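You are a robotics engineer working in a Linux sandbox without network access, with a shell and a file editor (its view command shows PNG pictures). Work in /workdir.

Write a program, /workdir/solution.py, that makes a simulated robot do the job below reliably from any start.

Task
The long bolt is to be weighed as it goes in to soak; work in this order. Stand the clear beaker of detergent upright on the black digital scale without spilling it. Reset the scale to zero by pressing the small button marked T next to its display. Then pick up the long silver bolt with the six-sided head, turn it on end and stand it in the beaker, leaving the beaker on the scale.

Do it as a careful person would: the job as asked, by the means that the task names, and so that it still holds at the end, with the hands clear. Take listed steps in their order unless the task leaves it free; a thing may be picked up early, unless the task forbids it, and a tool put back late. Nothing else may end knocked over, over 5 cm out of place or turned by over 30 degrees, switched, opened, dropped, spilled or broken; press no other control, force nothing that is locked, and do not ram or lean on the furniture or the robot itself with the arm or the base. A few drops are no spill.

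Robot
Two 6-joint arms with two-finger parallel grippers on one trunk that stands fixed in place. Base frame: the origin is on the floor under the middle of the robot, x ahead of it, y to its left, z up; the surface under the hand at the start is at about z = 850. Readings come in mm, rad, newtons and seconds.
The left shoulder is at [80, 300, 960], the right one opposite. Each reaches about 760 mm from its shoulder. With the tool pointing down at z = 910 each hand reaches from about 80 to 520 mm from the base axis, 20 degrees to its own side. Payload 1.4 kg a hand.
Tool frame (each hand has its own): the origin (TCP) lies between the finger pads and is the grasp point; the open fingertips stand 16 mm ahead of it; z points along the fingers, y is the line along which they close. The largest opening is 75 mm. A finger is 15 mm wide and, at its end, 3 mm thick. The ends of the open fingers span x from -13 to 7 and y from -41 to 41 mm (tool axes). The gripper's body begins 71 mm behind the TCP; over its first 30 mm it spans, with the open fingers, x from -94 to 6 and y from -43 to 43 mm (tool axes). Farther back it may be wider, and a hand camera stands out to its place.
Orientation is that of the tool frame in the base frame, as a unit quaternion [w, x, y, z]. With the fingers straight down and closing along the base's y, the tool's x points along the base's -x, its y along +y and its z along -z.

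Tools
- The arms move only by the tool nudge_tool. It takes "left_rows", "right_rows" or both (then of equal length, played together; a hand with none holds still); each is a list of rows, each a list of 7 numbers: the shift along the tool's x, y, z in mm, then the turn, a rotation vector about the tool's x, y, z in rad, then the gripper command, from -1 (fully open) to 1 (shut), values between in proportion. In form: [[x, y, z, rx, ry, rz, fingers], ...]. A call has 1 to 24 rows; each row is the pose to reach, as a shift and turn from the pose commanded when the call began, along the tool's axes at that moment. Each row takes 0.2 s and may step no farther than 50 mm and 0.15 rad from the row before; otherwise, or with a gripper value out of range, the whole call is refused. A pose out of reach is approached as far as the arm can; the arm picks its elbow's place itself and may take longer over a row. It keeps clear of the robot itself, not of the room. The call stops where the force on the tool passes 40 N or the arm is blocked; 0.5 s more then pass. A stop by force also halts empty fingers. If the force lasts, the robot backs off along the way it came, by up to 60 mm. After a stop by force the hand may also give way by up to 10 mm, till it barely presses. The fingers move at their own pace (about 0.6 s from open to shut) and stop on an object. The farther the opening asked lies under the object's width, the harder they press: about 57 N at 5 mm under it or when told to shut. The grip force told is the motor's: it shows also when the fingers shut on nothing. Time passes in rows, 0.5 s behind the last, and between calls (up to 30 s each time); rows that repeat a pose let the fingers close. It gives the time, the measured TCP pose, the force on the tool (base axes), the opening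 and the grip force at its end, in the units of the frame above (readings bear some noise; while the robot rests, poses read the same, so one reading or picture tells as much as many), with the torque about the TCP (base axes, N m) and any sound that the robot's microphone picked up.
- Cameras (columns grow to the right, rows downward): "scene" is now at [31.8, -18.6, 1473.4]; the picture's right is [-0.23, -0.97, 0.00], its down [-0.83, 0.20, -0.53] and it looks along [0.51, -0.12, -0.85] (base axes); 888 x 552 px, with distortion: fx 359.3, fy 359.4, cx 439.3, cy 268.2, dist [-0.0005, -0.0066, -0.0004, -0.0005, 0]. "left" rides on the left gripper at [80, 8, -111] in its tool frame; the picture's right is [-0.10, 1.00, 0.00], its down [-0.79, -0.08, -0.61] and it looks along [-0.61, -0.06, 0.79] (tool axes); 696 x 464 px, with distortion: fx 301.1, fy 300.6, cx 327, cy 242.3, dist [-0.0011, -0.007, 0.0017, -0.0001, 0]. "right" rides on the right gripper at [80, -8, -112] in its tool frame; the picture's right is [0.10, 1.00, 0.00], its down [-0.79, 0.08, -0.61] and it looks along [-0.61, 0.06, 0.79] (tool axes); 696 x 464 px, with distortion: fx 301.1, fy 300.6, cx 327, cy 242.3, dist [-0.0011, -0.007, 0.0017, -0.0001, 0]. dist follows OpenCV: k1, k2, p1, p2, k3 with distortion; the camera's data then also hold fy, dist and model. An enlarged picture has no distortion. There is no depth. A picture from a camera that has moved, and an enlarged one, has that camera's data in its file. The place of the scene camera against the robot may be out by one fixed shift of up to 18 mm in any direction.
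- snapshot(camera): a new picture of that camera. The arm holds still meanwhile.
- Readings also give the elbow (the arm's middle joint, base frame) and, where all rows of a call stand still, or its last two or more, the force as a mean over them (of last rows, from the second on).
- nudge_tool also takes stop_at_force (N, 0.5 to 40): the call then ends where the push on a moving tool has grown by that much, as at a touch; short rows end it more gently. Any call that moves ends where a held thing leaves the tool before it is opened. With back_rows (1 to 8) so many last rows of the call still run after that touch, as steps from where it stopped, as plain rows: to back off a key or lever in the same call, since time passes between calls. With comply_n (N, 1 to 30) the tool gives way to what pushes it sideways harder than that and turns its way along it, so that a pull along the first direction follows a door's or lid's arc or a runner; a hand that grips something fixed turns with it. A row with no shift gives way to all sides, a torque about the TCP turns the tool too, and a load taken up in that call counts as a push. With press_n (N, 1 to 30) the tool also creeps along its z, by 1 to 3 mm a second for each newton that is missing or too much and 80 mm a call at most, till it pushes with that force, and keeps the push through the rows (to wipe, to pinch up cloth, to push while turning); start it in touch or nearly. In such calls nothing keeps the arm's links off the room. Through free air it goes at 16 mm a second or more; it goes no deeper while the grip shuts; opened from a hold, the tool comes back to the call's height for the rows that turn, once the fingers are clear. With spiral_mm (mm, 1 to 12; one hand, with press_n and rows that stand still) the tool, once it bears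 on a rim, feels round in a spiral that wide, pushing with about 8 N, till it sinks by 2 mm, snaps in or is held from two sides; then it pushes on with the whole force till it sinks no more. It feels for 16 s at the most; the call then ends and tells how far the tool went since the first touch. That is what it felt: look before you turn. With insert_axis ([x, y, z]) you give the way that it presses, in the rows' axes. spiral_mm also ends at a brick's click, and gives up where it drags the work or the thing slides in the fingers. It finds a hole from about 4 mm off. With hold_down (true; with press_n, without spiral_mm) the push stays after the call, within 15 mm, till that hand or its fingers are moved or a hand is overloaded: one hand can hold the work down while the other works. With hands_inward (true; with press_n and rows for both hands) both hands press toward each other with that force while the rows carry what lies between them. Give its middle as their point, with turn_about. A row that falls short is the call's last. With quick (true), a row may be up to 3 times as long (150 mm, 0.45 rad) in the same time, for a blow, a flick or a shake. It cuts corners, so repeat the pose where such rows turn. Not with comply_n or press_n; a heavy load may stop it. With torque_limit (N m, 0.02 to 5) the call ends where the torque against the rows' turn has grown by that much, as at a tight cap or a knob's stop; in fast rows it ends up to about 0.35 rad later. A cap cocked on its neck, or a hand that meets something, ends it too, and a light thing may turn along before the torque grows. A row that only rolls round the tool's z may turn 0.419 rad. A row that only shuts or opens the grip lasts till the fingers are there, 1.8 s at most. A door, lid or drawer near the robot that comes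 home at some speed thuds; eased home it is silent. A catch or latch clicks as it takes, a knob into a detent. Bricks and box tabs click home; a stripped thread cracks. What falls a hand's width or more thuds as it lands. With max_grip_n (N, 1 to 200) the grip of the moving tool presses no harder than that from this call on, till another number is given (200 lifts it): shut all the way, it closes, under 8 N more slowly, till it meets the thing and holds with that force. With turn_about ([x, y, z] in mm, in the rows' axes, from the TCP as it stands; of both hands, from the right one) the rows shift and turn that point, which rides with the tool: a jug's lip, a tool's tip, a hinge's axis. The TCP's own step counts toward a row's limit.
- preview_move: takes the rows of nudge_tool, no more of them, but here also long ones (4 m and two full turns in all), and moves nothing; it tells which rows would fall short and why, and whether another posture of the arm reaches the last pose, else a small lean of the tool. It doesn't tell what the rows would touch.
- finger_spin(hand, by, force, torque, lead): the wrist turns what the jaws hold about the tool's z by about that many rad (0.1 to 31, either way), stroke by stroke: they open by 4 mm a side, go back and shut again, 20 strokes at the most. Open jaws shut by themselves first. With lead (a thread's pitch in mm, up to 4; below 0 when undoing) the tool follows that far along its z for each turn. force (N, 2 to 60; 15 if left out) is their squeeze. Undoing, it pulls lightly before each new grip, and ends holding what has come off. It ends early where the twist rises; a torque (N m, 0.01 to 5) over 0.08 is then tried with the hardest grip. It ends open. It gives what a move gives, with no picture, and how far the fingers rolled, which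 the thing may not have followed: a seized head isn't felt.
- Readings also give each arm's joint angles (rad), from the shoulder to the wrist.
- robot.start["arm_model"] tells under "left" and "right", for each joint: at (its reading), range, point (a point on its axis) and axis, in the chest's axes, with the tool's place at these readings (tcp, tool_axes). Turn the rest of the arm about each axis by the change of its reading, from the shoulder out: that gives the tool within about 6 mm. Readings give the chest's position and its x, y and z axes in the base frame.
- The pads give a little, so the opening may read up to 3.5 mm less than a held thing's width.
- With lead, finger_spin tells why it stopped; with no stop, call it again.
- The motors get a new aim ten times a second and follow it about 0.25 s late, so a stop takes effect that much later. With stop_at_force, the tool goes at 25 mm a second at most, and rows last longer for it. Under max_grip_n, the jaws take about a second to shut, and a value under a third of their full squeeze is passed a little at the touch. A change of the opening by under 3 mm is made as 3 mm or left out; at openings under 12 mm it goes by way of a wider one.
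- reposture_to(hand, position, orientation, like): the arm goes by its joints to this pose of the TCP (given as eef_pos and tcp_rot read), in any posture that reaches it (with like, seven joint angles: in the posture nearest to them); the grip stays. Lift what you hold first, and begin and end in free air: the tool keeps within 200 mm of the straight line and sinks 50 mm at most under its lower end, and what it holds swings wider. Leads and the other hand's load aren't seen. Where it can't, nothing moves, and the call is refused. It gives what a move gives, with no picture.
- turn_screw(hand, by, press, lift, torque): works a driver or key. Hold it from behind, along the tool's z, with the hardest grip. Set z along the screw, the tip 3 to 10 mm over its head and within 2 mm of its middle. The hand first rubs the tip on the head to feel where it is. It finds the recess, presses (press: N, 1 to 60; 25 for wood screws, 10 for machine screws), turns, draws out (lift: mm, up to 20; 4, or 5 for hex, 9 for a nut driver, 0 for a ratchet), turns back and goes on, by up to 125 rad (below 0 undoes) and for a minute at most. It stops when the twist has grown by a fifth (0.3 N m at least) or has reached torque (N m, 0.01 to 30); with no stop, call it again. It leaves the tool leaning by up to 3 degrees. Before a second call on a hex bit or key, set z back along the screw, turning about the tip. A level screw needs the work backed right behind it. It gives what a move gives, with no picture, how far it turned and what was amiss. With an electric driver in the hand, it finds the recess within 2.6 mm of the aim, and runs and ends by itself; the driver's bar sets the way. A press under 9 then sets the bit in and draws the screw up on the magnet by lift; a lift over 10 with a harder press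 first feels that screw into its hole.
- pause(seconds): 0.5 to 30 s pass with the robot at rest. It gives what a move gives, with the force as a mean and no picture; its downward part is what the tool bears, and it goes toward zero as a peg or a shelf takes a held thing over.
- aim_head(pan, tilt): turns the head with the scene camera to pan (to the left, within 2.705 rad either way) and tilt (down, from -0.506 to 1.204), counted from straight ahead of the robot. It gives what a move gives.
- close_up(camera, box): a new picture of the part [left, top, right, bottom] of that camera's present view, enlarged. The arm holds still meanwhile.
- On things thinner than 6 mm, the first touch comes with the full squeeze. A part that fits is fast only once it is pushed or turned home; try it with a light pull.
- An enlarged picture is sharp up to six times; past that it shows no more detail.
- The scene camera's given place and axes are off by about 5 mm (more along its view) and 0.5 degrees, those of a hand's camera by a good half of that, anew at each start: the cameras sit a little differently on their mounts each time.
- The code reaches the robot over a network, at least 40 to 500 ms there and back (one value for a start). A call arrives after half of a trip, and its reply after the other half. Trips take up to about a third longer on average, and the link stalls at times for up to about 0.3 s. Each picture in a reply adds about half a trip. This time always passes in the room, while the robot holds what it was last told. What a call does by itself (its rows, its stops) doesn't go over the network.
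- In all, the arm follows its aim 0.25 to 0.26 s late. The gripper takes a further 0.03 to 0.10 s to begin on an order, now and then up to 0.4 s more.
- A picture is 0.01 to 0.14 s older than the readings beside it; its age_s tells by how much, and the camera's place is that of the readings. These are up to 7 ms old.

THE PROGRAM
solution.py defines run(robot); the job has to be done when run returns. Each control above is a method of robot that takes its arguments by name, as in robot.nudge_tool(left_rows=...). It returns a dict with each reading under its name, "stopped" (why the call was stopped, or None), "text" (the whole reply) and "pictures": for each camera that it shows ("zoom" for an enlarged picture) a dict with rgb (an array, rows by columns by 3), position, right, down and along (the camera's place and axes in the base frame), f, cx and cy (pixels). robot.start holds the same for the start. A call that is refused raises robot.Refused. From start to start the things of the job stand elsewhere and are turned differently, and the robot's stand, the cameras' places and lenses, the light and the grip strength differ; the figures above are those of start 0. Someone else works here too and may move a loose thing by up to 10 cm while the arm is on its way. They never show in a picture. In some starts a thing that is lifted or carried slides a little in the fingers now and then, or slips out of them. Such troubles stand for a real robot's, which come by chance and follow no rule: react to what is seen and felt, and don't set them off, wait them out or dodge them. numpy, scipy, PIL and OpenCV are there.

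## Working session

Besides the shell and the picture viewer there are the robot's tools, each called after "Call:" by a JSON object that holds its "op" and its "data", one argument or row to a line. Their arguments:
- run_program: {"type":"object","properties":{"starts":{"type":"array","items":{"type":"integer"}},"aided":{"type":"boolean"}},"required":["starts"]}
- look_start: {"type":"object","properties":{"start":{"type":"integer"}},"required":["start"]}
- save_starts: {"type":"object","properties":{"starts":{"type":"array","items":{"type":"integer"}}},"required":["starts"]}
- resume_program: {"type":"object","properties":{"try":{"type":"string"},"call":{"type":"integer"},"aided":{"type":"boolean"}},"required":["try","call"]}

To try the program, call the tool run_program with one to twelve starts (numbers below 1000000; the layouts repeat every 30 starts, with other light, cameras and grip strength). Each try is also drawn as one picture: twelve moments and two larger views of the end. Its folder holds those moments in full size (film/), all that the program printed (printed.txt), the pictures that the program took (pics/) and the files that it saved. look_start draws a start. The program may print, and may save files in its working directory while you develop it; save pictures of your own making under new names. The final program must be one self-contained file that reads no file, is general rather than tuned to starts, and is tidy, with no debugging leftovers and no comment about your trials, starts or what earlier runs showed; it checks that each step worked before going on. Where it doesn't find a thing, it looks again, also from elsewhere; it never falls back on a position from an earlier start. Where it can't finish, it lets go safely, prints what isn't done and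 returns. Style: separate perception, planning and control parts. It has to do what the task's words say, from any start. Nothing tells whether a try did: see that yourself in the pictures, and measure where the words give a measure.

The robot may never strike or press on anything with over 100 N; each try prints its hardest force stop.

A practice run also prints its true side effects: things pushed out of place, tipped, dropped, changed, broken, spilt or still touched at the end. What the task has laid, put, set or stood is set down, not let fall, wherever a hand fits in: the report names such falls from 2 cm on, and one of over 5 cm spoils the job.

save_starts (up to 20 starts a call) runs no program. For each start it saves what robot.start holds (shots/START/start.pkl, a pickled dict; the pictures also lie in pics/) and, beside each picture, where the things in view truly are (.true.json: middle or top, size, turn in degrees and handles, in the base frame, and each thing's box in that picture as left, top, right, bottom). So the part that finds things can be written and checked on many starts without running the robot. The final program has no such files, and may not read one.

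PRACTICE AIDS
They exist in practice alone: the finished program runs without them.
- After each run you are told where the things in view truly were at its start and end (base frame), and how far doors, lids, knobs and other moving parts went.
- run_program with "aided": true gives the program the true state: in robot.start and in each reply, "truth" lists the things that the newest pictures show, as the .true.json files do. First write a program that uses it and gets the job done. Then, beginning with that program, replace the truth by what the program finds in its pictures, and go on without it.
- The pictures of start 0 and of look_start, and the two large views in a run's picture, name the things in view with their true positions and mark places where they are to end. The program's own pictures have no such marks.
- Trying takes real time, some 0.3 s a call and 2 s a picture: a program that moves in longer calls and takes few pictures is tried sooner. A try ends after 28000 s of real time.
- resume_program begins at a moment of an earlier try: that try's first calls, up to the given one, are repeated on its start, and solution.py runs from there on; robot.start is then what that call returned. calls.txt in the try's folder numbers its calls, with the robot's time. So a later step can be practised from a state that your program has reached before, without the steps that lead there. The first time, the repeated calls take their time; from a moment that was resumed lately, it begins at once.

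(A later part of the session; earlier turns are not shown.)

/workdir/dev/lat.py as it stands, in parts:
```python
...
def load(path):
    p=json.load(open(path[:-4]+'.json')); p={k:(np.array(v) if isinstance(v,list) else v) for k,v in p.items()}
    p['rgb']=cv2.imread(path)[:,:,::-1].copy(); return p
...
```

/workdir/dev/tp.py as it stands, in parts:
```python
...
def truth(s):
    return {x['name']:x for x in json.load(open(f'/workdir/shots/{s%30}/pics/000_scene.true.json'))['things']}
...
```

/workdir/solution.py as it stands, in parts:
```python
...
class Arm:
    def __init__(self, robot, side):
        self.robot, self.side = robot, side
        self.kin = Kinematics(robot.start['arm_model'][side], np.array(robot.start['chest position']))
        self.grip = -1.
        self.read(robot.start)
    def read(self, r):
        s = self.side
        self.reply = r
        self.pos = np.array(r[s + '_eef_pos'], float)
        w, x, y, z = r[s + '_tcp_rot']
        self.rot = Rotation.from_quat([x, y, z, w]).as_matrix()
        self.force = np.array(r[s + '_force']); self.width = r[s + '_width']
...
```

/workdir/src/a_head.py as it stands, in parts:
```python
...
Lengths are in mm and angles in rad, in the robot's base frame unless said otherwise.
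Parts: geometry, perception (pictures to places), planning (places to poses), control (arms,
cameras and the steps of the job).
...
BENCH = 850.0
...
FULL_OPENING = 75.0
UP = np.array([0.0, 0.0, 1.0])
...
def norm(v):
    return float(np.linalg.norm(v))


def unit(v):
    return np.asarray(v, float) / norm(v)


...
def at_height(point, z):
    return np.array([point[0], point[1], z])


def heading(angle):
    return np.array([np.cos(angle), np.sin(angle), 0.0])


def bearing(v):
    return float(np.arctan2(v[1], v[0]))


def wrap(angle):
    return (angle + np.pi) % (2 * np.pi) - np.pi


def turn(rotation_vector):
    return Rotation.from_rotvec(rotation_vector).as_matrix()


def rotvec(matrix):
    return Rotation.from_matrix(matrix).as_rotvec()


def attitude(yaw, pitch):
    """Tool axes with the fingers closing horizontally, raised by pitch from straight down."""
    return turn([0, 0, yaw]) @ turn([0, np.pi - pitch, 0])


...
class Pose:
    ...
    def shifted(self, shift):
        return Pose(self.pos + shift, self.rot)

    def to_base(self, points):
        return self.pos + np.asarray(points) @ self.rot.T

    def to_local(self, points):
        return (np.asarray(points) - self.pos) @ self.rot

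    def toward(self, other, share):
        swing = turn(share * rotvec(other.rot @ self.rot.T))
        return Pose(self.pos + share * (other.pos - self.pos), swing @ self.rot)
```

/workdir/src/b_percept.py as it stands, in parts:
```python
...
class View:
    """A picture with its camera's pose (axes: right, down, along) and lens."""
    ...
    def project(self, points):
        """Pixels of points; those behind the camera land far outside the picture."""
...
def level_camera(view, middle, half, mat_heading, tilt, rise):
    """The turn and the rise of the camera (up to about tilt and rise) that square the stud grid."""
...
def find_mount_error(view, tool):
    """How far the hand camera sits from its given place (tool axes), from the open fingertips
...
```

```bash
cd /workdir/src; sed -i 's/^FINGER_END = .*/FINGER_CORNERS = np.array([[5.0, 0.0, 16.0], [-4.0, 0.0, 16.0]])/; s/^CAMERA_FOOT = .*/CAMERA_CORNERS = np.array([[101.0, 0.0, -133.0], [90.0, 0.0, -103.0]])/' a_head.py
cat > c_kin.py <<'E'

# ---------------------------------------------------------------------------------------------
# Planning
# ---------------------------------------------------------------------------------------------

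class Kinematics:
    """Joint angles of one arm: base yaw, shoulder, elbow, wrist pitch, wrist yaw, roll.

    Poses here are those the tool really has: skew is its turn against the pose that is read."""

    STRAIGHTEST_ELBOW = 0.17

    def __init__(self, model, chest):
        used = [0, 1, 3, 4, 5, 6]
        self.points = np.array(model['point'])[used] + chest
        self.axes = np.array([unit(model['axis'][joint]) for joint in used])
        self.at = np.array(model['at'])[used]
        self.limits = np.array(model['range'])[used]
        self.home = Pose(np.array(model['tcp']) + chest, turn(rotvec(np.array(model['tool_axes']).T)))
        self.skew = np.eye(3)
        base, shoulder, elbow, wrist, swivel, roll = self.points
        centre = roll + self.axes[5] * ((swivel - roll) @ self.axes[5])
        self.foot = at_height(base, shoulder[2])
        self.lengths = [norm(b - a) for a, b in itertools.pairwise(
            [self.foot, shoulder, elbow, wrist, centre])]
        self.centre = self.home.to_local(centre)
        angles, axes = self._solve(self.home)
        self.signs = np.sign((axes * self.axes).sum(1))
        self.zeros = self.at - self.signs * angles
        self.limits[2, 0] = self.zeros[2] + self.STRAIGHTEST_ELBOW

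    def _solve(self, pose):
        crank, upper, fore, link = self.lengths
        centre = pose.to_base(self.centre) - self.foot
        yaw = bearing(centre)
        out, side = heading(yaw), heading(yaw + np.pi / 2)
        across, along = pose.rot[:, 0], pose.rot[:, 2]
        dip = np.arctan2(-along[2], along @ out)
        neck = np.cos(dip) * out - np.sin(dip) * UP
        hinge = -np.sin(dip) * out - np.cos(dip) * UP
        span = centre - link * neck - crank * out
        cosine = (span @ span - upper ** 2 - fore ** 2) / (2 * upper * fore)
        if abs(cosine) >= 1:
            return None, None
        bend = np.arccos(cosine)
        shoulder = (np.arctan2(-span[2], span @ out)
                    - np.arctan2(fore * np.sin(bend), upper + fore * cosine))
        swing = np.arctan2(-along @ side, along @ neck)
        roll = np.arctan2(-pose.rot[:, 1] @ hinge, across @ hinge)
        return (np.array([yaw, shoulder, bend, wrap(dip - shoulder - bend), swing, roll]),
                np.array([UP, side, side, side, hinge, along]))

    def joints(self, pose):
        angles, _ = self._solve(Pose(pose.pos, pose.rot @ self.skew.T))
        return None if angles is None else self.zeros + self.signs * angles

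    def pose(self, joints):
        pos, rot = self.home.pos, self.home.rot
        swings = turn(self.axes * (joints - self.at)[:, None])
        for point, swing in zip(self.points[::-1], swings[::-1]):
            pos, rot = point + swing @ (pos - point), swing @ rot
        return Pose(pos, rot @ self.skew)

    def slack(self, *poses):
        """The least angle that any joint has left at these poses; below 0 if out of reach."""
        least = np.inf
        for pose in poses:
            joints = self.joints(pose)
            if joints is None:
                return -1.0
            least = min(least, (joints - self.limits[:, 0]).min(), (self.limits[:, 1] - joints).min())
        return least

    def azimuth(self, point):
        return bearing(point - self.foot)


def lowest(pose, load=()):
    """Height of the lowest point of the hand and of what it holds (points in the tool frame)."""
    return pose.to_base(np.vstack([FINGER_CORNERS, CAMERA_CORNERS, *load]))[:, 2].min()


def straight_path(start, goal, step, swing=0.1):
    """Poses along a straight line, at most step and swing apart, easing in and out."""
    rows = max(norm(goal.pos - start.pos) / step, norm(rotvec(goal.rot @ start.rot.T)) / swing)
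    paces = np.ones(max(int(np.ceil(rows)), 1))
    if len(paces) > 1:
        paces = np.r_[0.5, paces, 0.5]
    return [start.toward(goal, share) for share in np.cumsum(paces) / paces.sum()]


def arched_path(kin, start, goal, floor, step, load=()):
    """Poses of a move by the joints that rises above floor first and comes down only at its end."""
    def raised(joints):
        joints = joints.copy()
        while lowest(kin.pose(joints), load) < floor and joints[1] > kin.limits[1, 0] + 0.1:
            joints[1] -= 0.02
        return joints

    first, last = kin.joints(start), kin.joints(goal)
    corners = [first, *map(raised, np.linspace(raised(first), raised(last), 9)), last]
    dense = [kin.pose(joints) for a, b in itertools.pairwise(corners)
             for joints in np.linspace(a, b, 21)[1:]]
    gaps = [max(norm(b.pos - a.pos) / step, norm(rotvec(b.rot @ a.rot.T)) / 0.11) + 1e-9
            for a, b in itertools.pairwise([start, *dense])]
    progress = np.cumsum(gaps)
    paces = np.r_[0.5, np.ones(int(progress[-1]) + 1), 0.5]
    marks = np.cumsum(paces) / paces.sum() * progress[-1]
    return [dense[min(index, len(dense) - 1)] for index in np.searchsorted(progress, marks)]

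E
cat > e_arm.py <<'E'

# ---------------------------------------------------------------------------------------------
# Control
# ---------------------------------------------------------------------------------------------

class Trouble(Exception):
    """A step did not go as planned; the job looks again and carries on from what it sees."""


def zoom_box(view, points):
    """The part of a view, in its own proportions and at most six times smaller, round points."""
    pixels = np.clip(view.project(np.asarray(points)), 0, view.size)
    low, high = pixels.min(0), pixels.max(0)
    extent = view.size * np.clip(((high - low) / view.size).max(), 1 / 6, 1)
    corner = np.clip((low + high - extent) / 2, 0, view.size - extent)
    return [int(value) for value in (*corner, *(corner + extent))]


def square(middle, half):
    return middle + np.array([[1, 1, 0], [1, -1, 0], [-1, 1, 0], [-1, -1, 0]]) * half


class Arm:
    """One arm with its hand camera. Its joints are soft, so it is steered by its readings."""

    def __init__(self, robot, side):
        self.robot, self.side = robot, side
        self.outward = 1 if side == 'left' else -1
        self.kin = Kinematics(robot.start['arm_model'][side], np.array(robot.start['chest position']))
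        self.opening = FULL_OPENING
        self.mount_error = np.zeros(3)
        self.offset = np.zeros(3)       # where this arm finds a thing, less where the head sees it
        self._read(robot.start)
        self.lens = View.of(robot.start['pictures'][side])
        self.mount = Pose(self.reading.to_local(self.lens.pose.pos),
                          self.reading.rot.T @ self.lens.pose.rot)

    def _read(self, reply):
        w, x, y, z = reply[self.side + '_tcp_rot']
        self.reading = Pose(np.array(reply[self.side + '_eef_pos'], float),
                            Rotation.from_quat([x, y, z, w]).as_matrix())
        self.width = reply[self.side + '_width']

    @property
    def pose(self):
        return Pose(self.reading.pos, self.reading.rot @ self.kin.skew)

    def follow(self, path, **options):
        """Move the aim as a path leads on from the present pose."""
        start = self.pose
        fingers = 1 - 2 * self.opening / FULL_OPENING
        for first in range(0, len(path), 14):
            axes = start.rot @ self.kin.skew.T
            leg = path[first:first + 14]
            rows = [[*map(float, (pose.pos - start.pos) @ axes),
                     *map(float, rotvec(pose.rot @ start.rot.T) @ axes), fingers] for pose in leg]
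            reply = self.robot.nudge_tool(**{self.side + '_rows': rows}, **options)
            self._read(reply)
            if reply['stopped']:
                raise Trouble(f"the {self.side} arm was stopped: {reply['stopped']}")
            start = leg[-1]

    def shift(self, shift, step=15.0):
        self.follow(straight_path(self.pose, self.pose.shifted(shift), step))

    def move(self, goal, step=25.0, within=None):
        """Go straight to a pose; with within, correct until the readings are that close to it."""
        if self.kin.slack(goal) < -0.06:
            raise Trouble(f'a pose is out of reach of the {self.side} arm')
        self.follow(straight_path(self.pose, goal, step))
        if within:
            self.settle(goal, within)

    def settle(self, goal, within):
        for _ in range(5):
            if norm(goal.pos - self.pose.pos) < within:
                break
            self.follow(straight_path(self.pose, goal, 10.0))

    def travel(self, goal, floor=BENCH + 135, step=40.0, load=()):
        """Go to a pose far off, over the top of everything on the bench."""
        if self.kin.slack(goal) < -0.06:
            raise Trouble(f'a pose is out of reach of the {self.side} arm')
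        self.follow(arched_path(self.kin, self.pose, goal, floor, step, load))
        self.settle(goal, 6.0)

    def park(self):
        yaw = self.outward * 0.35
        goal = Pose(at_height(self.kin.foot + 340 * heading(yaw), BENCH + 300), attitude(yaw, 1.5))
        if norm(goal.pos - self.pose.pos) > 30:
            self.travel(goal)

    def grip(self, opening, force=200):
        self.opening = opening
        self.follow([self.pose] * 2, max_grip_n=force)

    def _placed(self, camera):
        """The pose that the hand camera really has when it is said to be at camera."""
        return Pose(self.pose.to_base(self.reading.to_local(camera.pos) + self.mount_error),
                    self.pose.rot @ self.reading.rot.T @ camera.rot)

    def look(self, points=None):
        """A picture of the hand camera, enlarged round points if they are given."""
        if points is None:
            picture = self.robot.snapshot(camera=self.side)['pictures'][self.side]
        else:
            camera = Pose(self.reading.to_base(self.mount.pos), self.reading.rot @ self.mount.rot)
            box = zoom_box(replace(self.lens, pose=self._placed(camera)), points)
            picture = self.robot.close_up(camera=self.side, box=box)['pictures']['zoom']
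        view = View.of(picture)
        return replace(view, pose=self._placed(view.pose))


class Head:
    """The scene camera."""

    def __init__(self, robot):
        self.robot = robot
        self.skew, self.rise = np.eye(3), 0.0
        self.aimed, self.lens = None, None

    def _placed(self, view):
        return replace(view, pose=Pose(view.pose.pos + self.rise * UP, view.pose.rot @ self.skew))

    def aim(self, pan, tilt):
        if self.aimed != (pan, tilt):
            self.robot.aim_head(pan=pan, tilt=tilt)
            self.aimed = (pan, tilt)
            self.lens = View.of(self.robot.snapshot(camera='scene')['pictures']['scene'])

    def look(self, points):
        box = zoom_box(self._placed(self.lens), points)
        return self._placed(View.of(self.robot.close_up(camera='scene', box=box)['pictures']['zoom']))

E
cd ../dev; cat > hook.py <<'E'


# ---- development hooks
import pickle, time
np.set_printoptions(precision=1, suppress=True, linewidth=200)
class Spy:
    def __init__(self, robot):
        self._r = robot; self.start = robot.start; self.Refused = robot.Refused; self.truth = {}; self.n = 0; self.t = 0
        self._take(robot.start)
    def _take(self, r):
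        for t in r.get('truth') or []: self.truth[t['name']] = t
        self.t = r.get('time', self.t)
    def __getattr__(self, name):
        def call(**k):
            r = getattr(self._r, name)(**k); self._take(r); self.n += 1
            if name == 'nudge_tool':
                s = 'left' if 'left_rows' in k else 'right'
                extra = [l for l in r['text'].split('\n') if not l.startswith(('left', 'right', 'time', 'chest', 'head'))]
                print(f"   #{self.n} {r['time']} {s[0]} {len(k[s + '_rows'])}r", np.array(r[s + '_eef_pos']), 'F', np.array(r[s + '_force']), 'w', r[s + '_width'], r[s + '_grip_force'], r['stopped'] or '', extra or '')
            return r
        return call
SPY = None
def _dump(kind, v, arm=None):
    d = dict(kind=kind, rgb=v.rgb.astype(np.uint8), pos=v.pose.pos, rot=v.pose.rot, focal=v.focal, centre=v.centre, dist=v.dist, truth=dict(SPY.truth), tag=TAG[0])
    if arm: d.update(tcp=arm.pose.pos, tool=arm.pose.rot, offset=arm.offset)
    pickle.dump(d, open(f'v{SPY.n:03d}.pkl', 'wb'))
TAG = ['']
_al, _hl = Arm.look, Head.look
def _alook(self, *a, **k):
    v = _al(self, *a, **k); _dump(self.side, v, self); return v
def _hlook(self, *a, **k):
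    v = _hl(self, *a, **k); _dump('scene', v); return v
Arm.look, Head.look = _alook, _hlook
_run = run
def run(robot):
    global SPY
    SPY = Spy(robot); _run(SPY)
E
cat > x3.py <<'E'
def run(robot):
    T=dict(robot.truth); d=np.radians
    L,R=Arm(robot,'left'),Arm(robot,'right'); H=Head(robot); H.aim(0.,0.9)
    for a in (L,R):
        a.move(Pose(at_height(a.pose.pos,985),a.pose.rot))
        a.travel(Pose(np.array([450,a.outward*230,1000.]),attitude(-a.outward*0.18,d(20))))
        TAG[0]='mat'; v=a.look()
        lv=level_camera(v,v.pose.pos+110*heading(-a.outward*.18),170,0.,d(7),10)
        print('LEVEL',lv and (np.degrees(rotvec(lv[0])),lv[1]))
        if lv: a.kin.skew=a.reading.rot.T@lv[0]@a.reading.rot
        a.park()
        TAG[0]='tips'; v=a.look(a.pose.to_base([[5,55,30],[5,-55,30],[-15,55,0],[-15,-55,0]]))
        print('MOUNT',find_mount_error(v,a.pose))
    TAG[0]='over'; H.look([[250,430,850],[250,-430,850],[880,430,850],[880,-430,850]])
    C=at_height(T['cup of bath detergent']['centre'],850.); B=np.array(T['small digital scale tare button']['handles'][0]); M=np.array(T['long hex bolt']['centre'])
    TAG[0]='smat'; H.look(square(np.array([500,0,850.]),150))
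    TAG[0]='scup'; H.look(square(C,80))
    TAG[0]='sscale'; H.look(square(B+[0,40,0],80))
    TAG[0]='sbolt'; H.look(square(M,100))
    yaw=L.kin.azimuth(C); u=heading(yaw)
    L.travel(Pose(C-100*u+UP*135,attitude(yaw,d(40)))); TAG[0]='cupA'; L.look()
    L.move(Pose(C-60*u+UP*70,attitude(yaw,d(66))),within=2); TAG[0]='cupB'; L.look()
    L.shift(-30*u); L.park()
    yaw=R.kin.azimuth(B); R.opening=0.
    for th in range(30,70,5):
        g=Pose(B+UP*65,attitude(yaw,d(th)))
        if R.kin.slack(g)>0.15: break
    R.travel(g); TAG[0]='btnA'; R.look(square(B+[0,30,0],80))
    R.move(g.shifted(-35*UP),within=2); TAG[0]='btnB'; R.look(square(B+[0,30,0],60))
    R.opening=75.
    ax=heading(d(T['long hex bolt']['yaw'])); best=[]
    for s in (1,-1):
        for al in (-30,-15,0,14,30):
            rot=np.array([s*ax,np.cross(-UP,s*ax),-UP]).T@turn([0,d(al),0]); g=Pose(M-rot[:,2]*80,rot); best.append((R.kin.slack(g)>0.1,-abs(al-14),len(best),g))
    if max(best)[0]:
        R.travel(max(best)[3]); TAG[0]='bolt'; R.look()
E
cat ../src/{a_head,b_percept,c_kin,e_arm}.py x3.py hook.py > ../solution.py; python3 - <<'E'
import pickle
exec(open('/workdir/solution.py').read())
st=pickle.load(open('/workdir/shots/0/start.pkl','rb'))
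for side in ('left','right'):
    K=Kinematics(st['arm_model'][side],np.array(st['chest position']))
    for i in range(3):
        q=K.at+np.random.uniform(-.6,.6,6); print(np.abs(K.joints(K.pose(q))-q).max(), K.zeros)
t=time.time(); p=arched_path(K,K.home,Pose(np.array([400,-400,1150.]),attitude(-.3,1.5)),985,40); print(len(p),time.time()-t)
for th in (60,65,70,75,90): print(th, 1000-lowest(Pose(np.array([0,0,1000.]),attitude(0,np.radians(th)))))
E
```

```text
9.294906441037476e-05 [-0.   1.6  0.2 -0.2  1.6  0. ]
0.0001461290847044605 [-0.   1.6  0.2 -0.2  1.6  0. ]
3.874310974649742e-05 [-0.   1.6  0.2 -0.2  1.6  0. ]
0.00013570830453057958 [ 0.   1.6  0.2 -0.2  1.6 -0. ]
7.487003552819615e-05 [ 0.   1.6  0.2 -0.2  1.6 -0. ]
3.4701961117100666e-05 [ 0.   1.6  0.2 -0.2  1.6 -0. ]
16 0.013997793197631836
60 26.44228634059948
65 38.03801987400652
70 49.42027563706279
75 63.13557545656067
90 101.0
```

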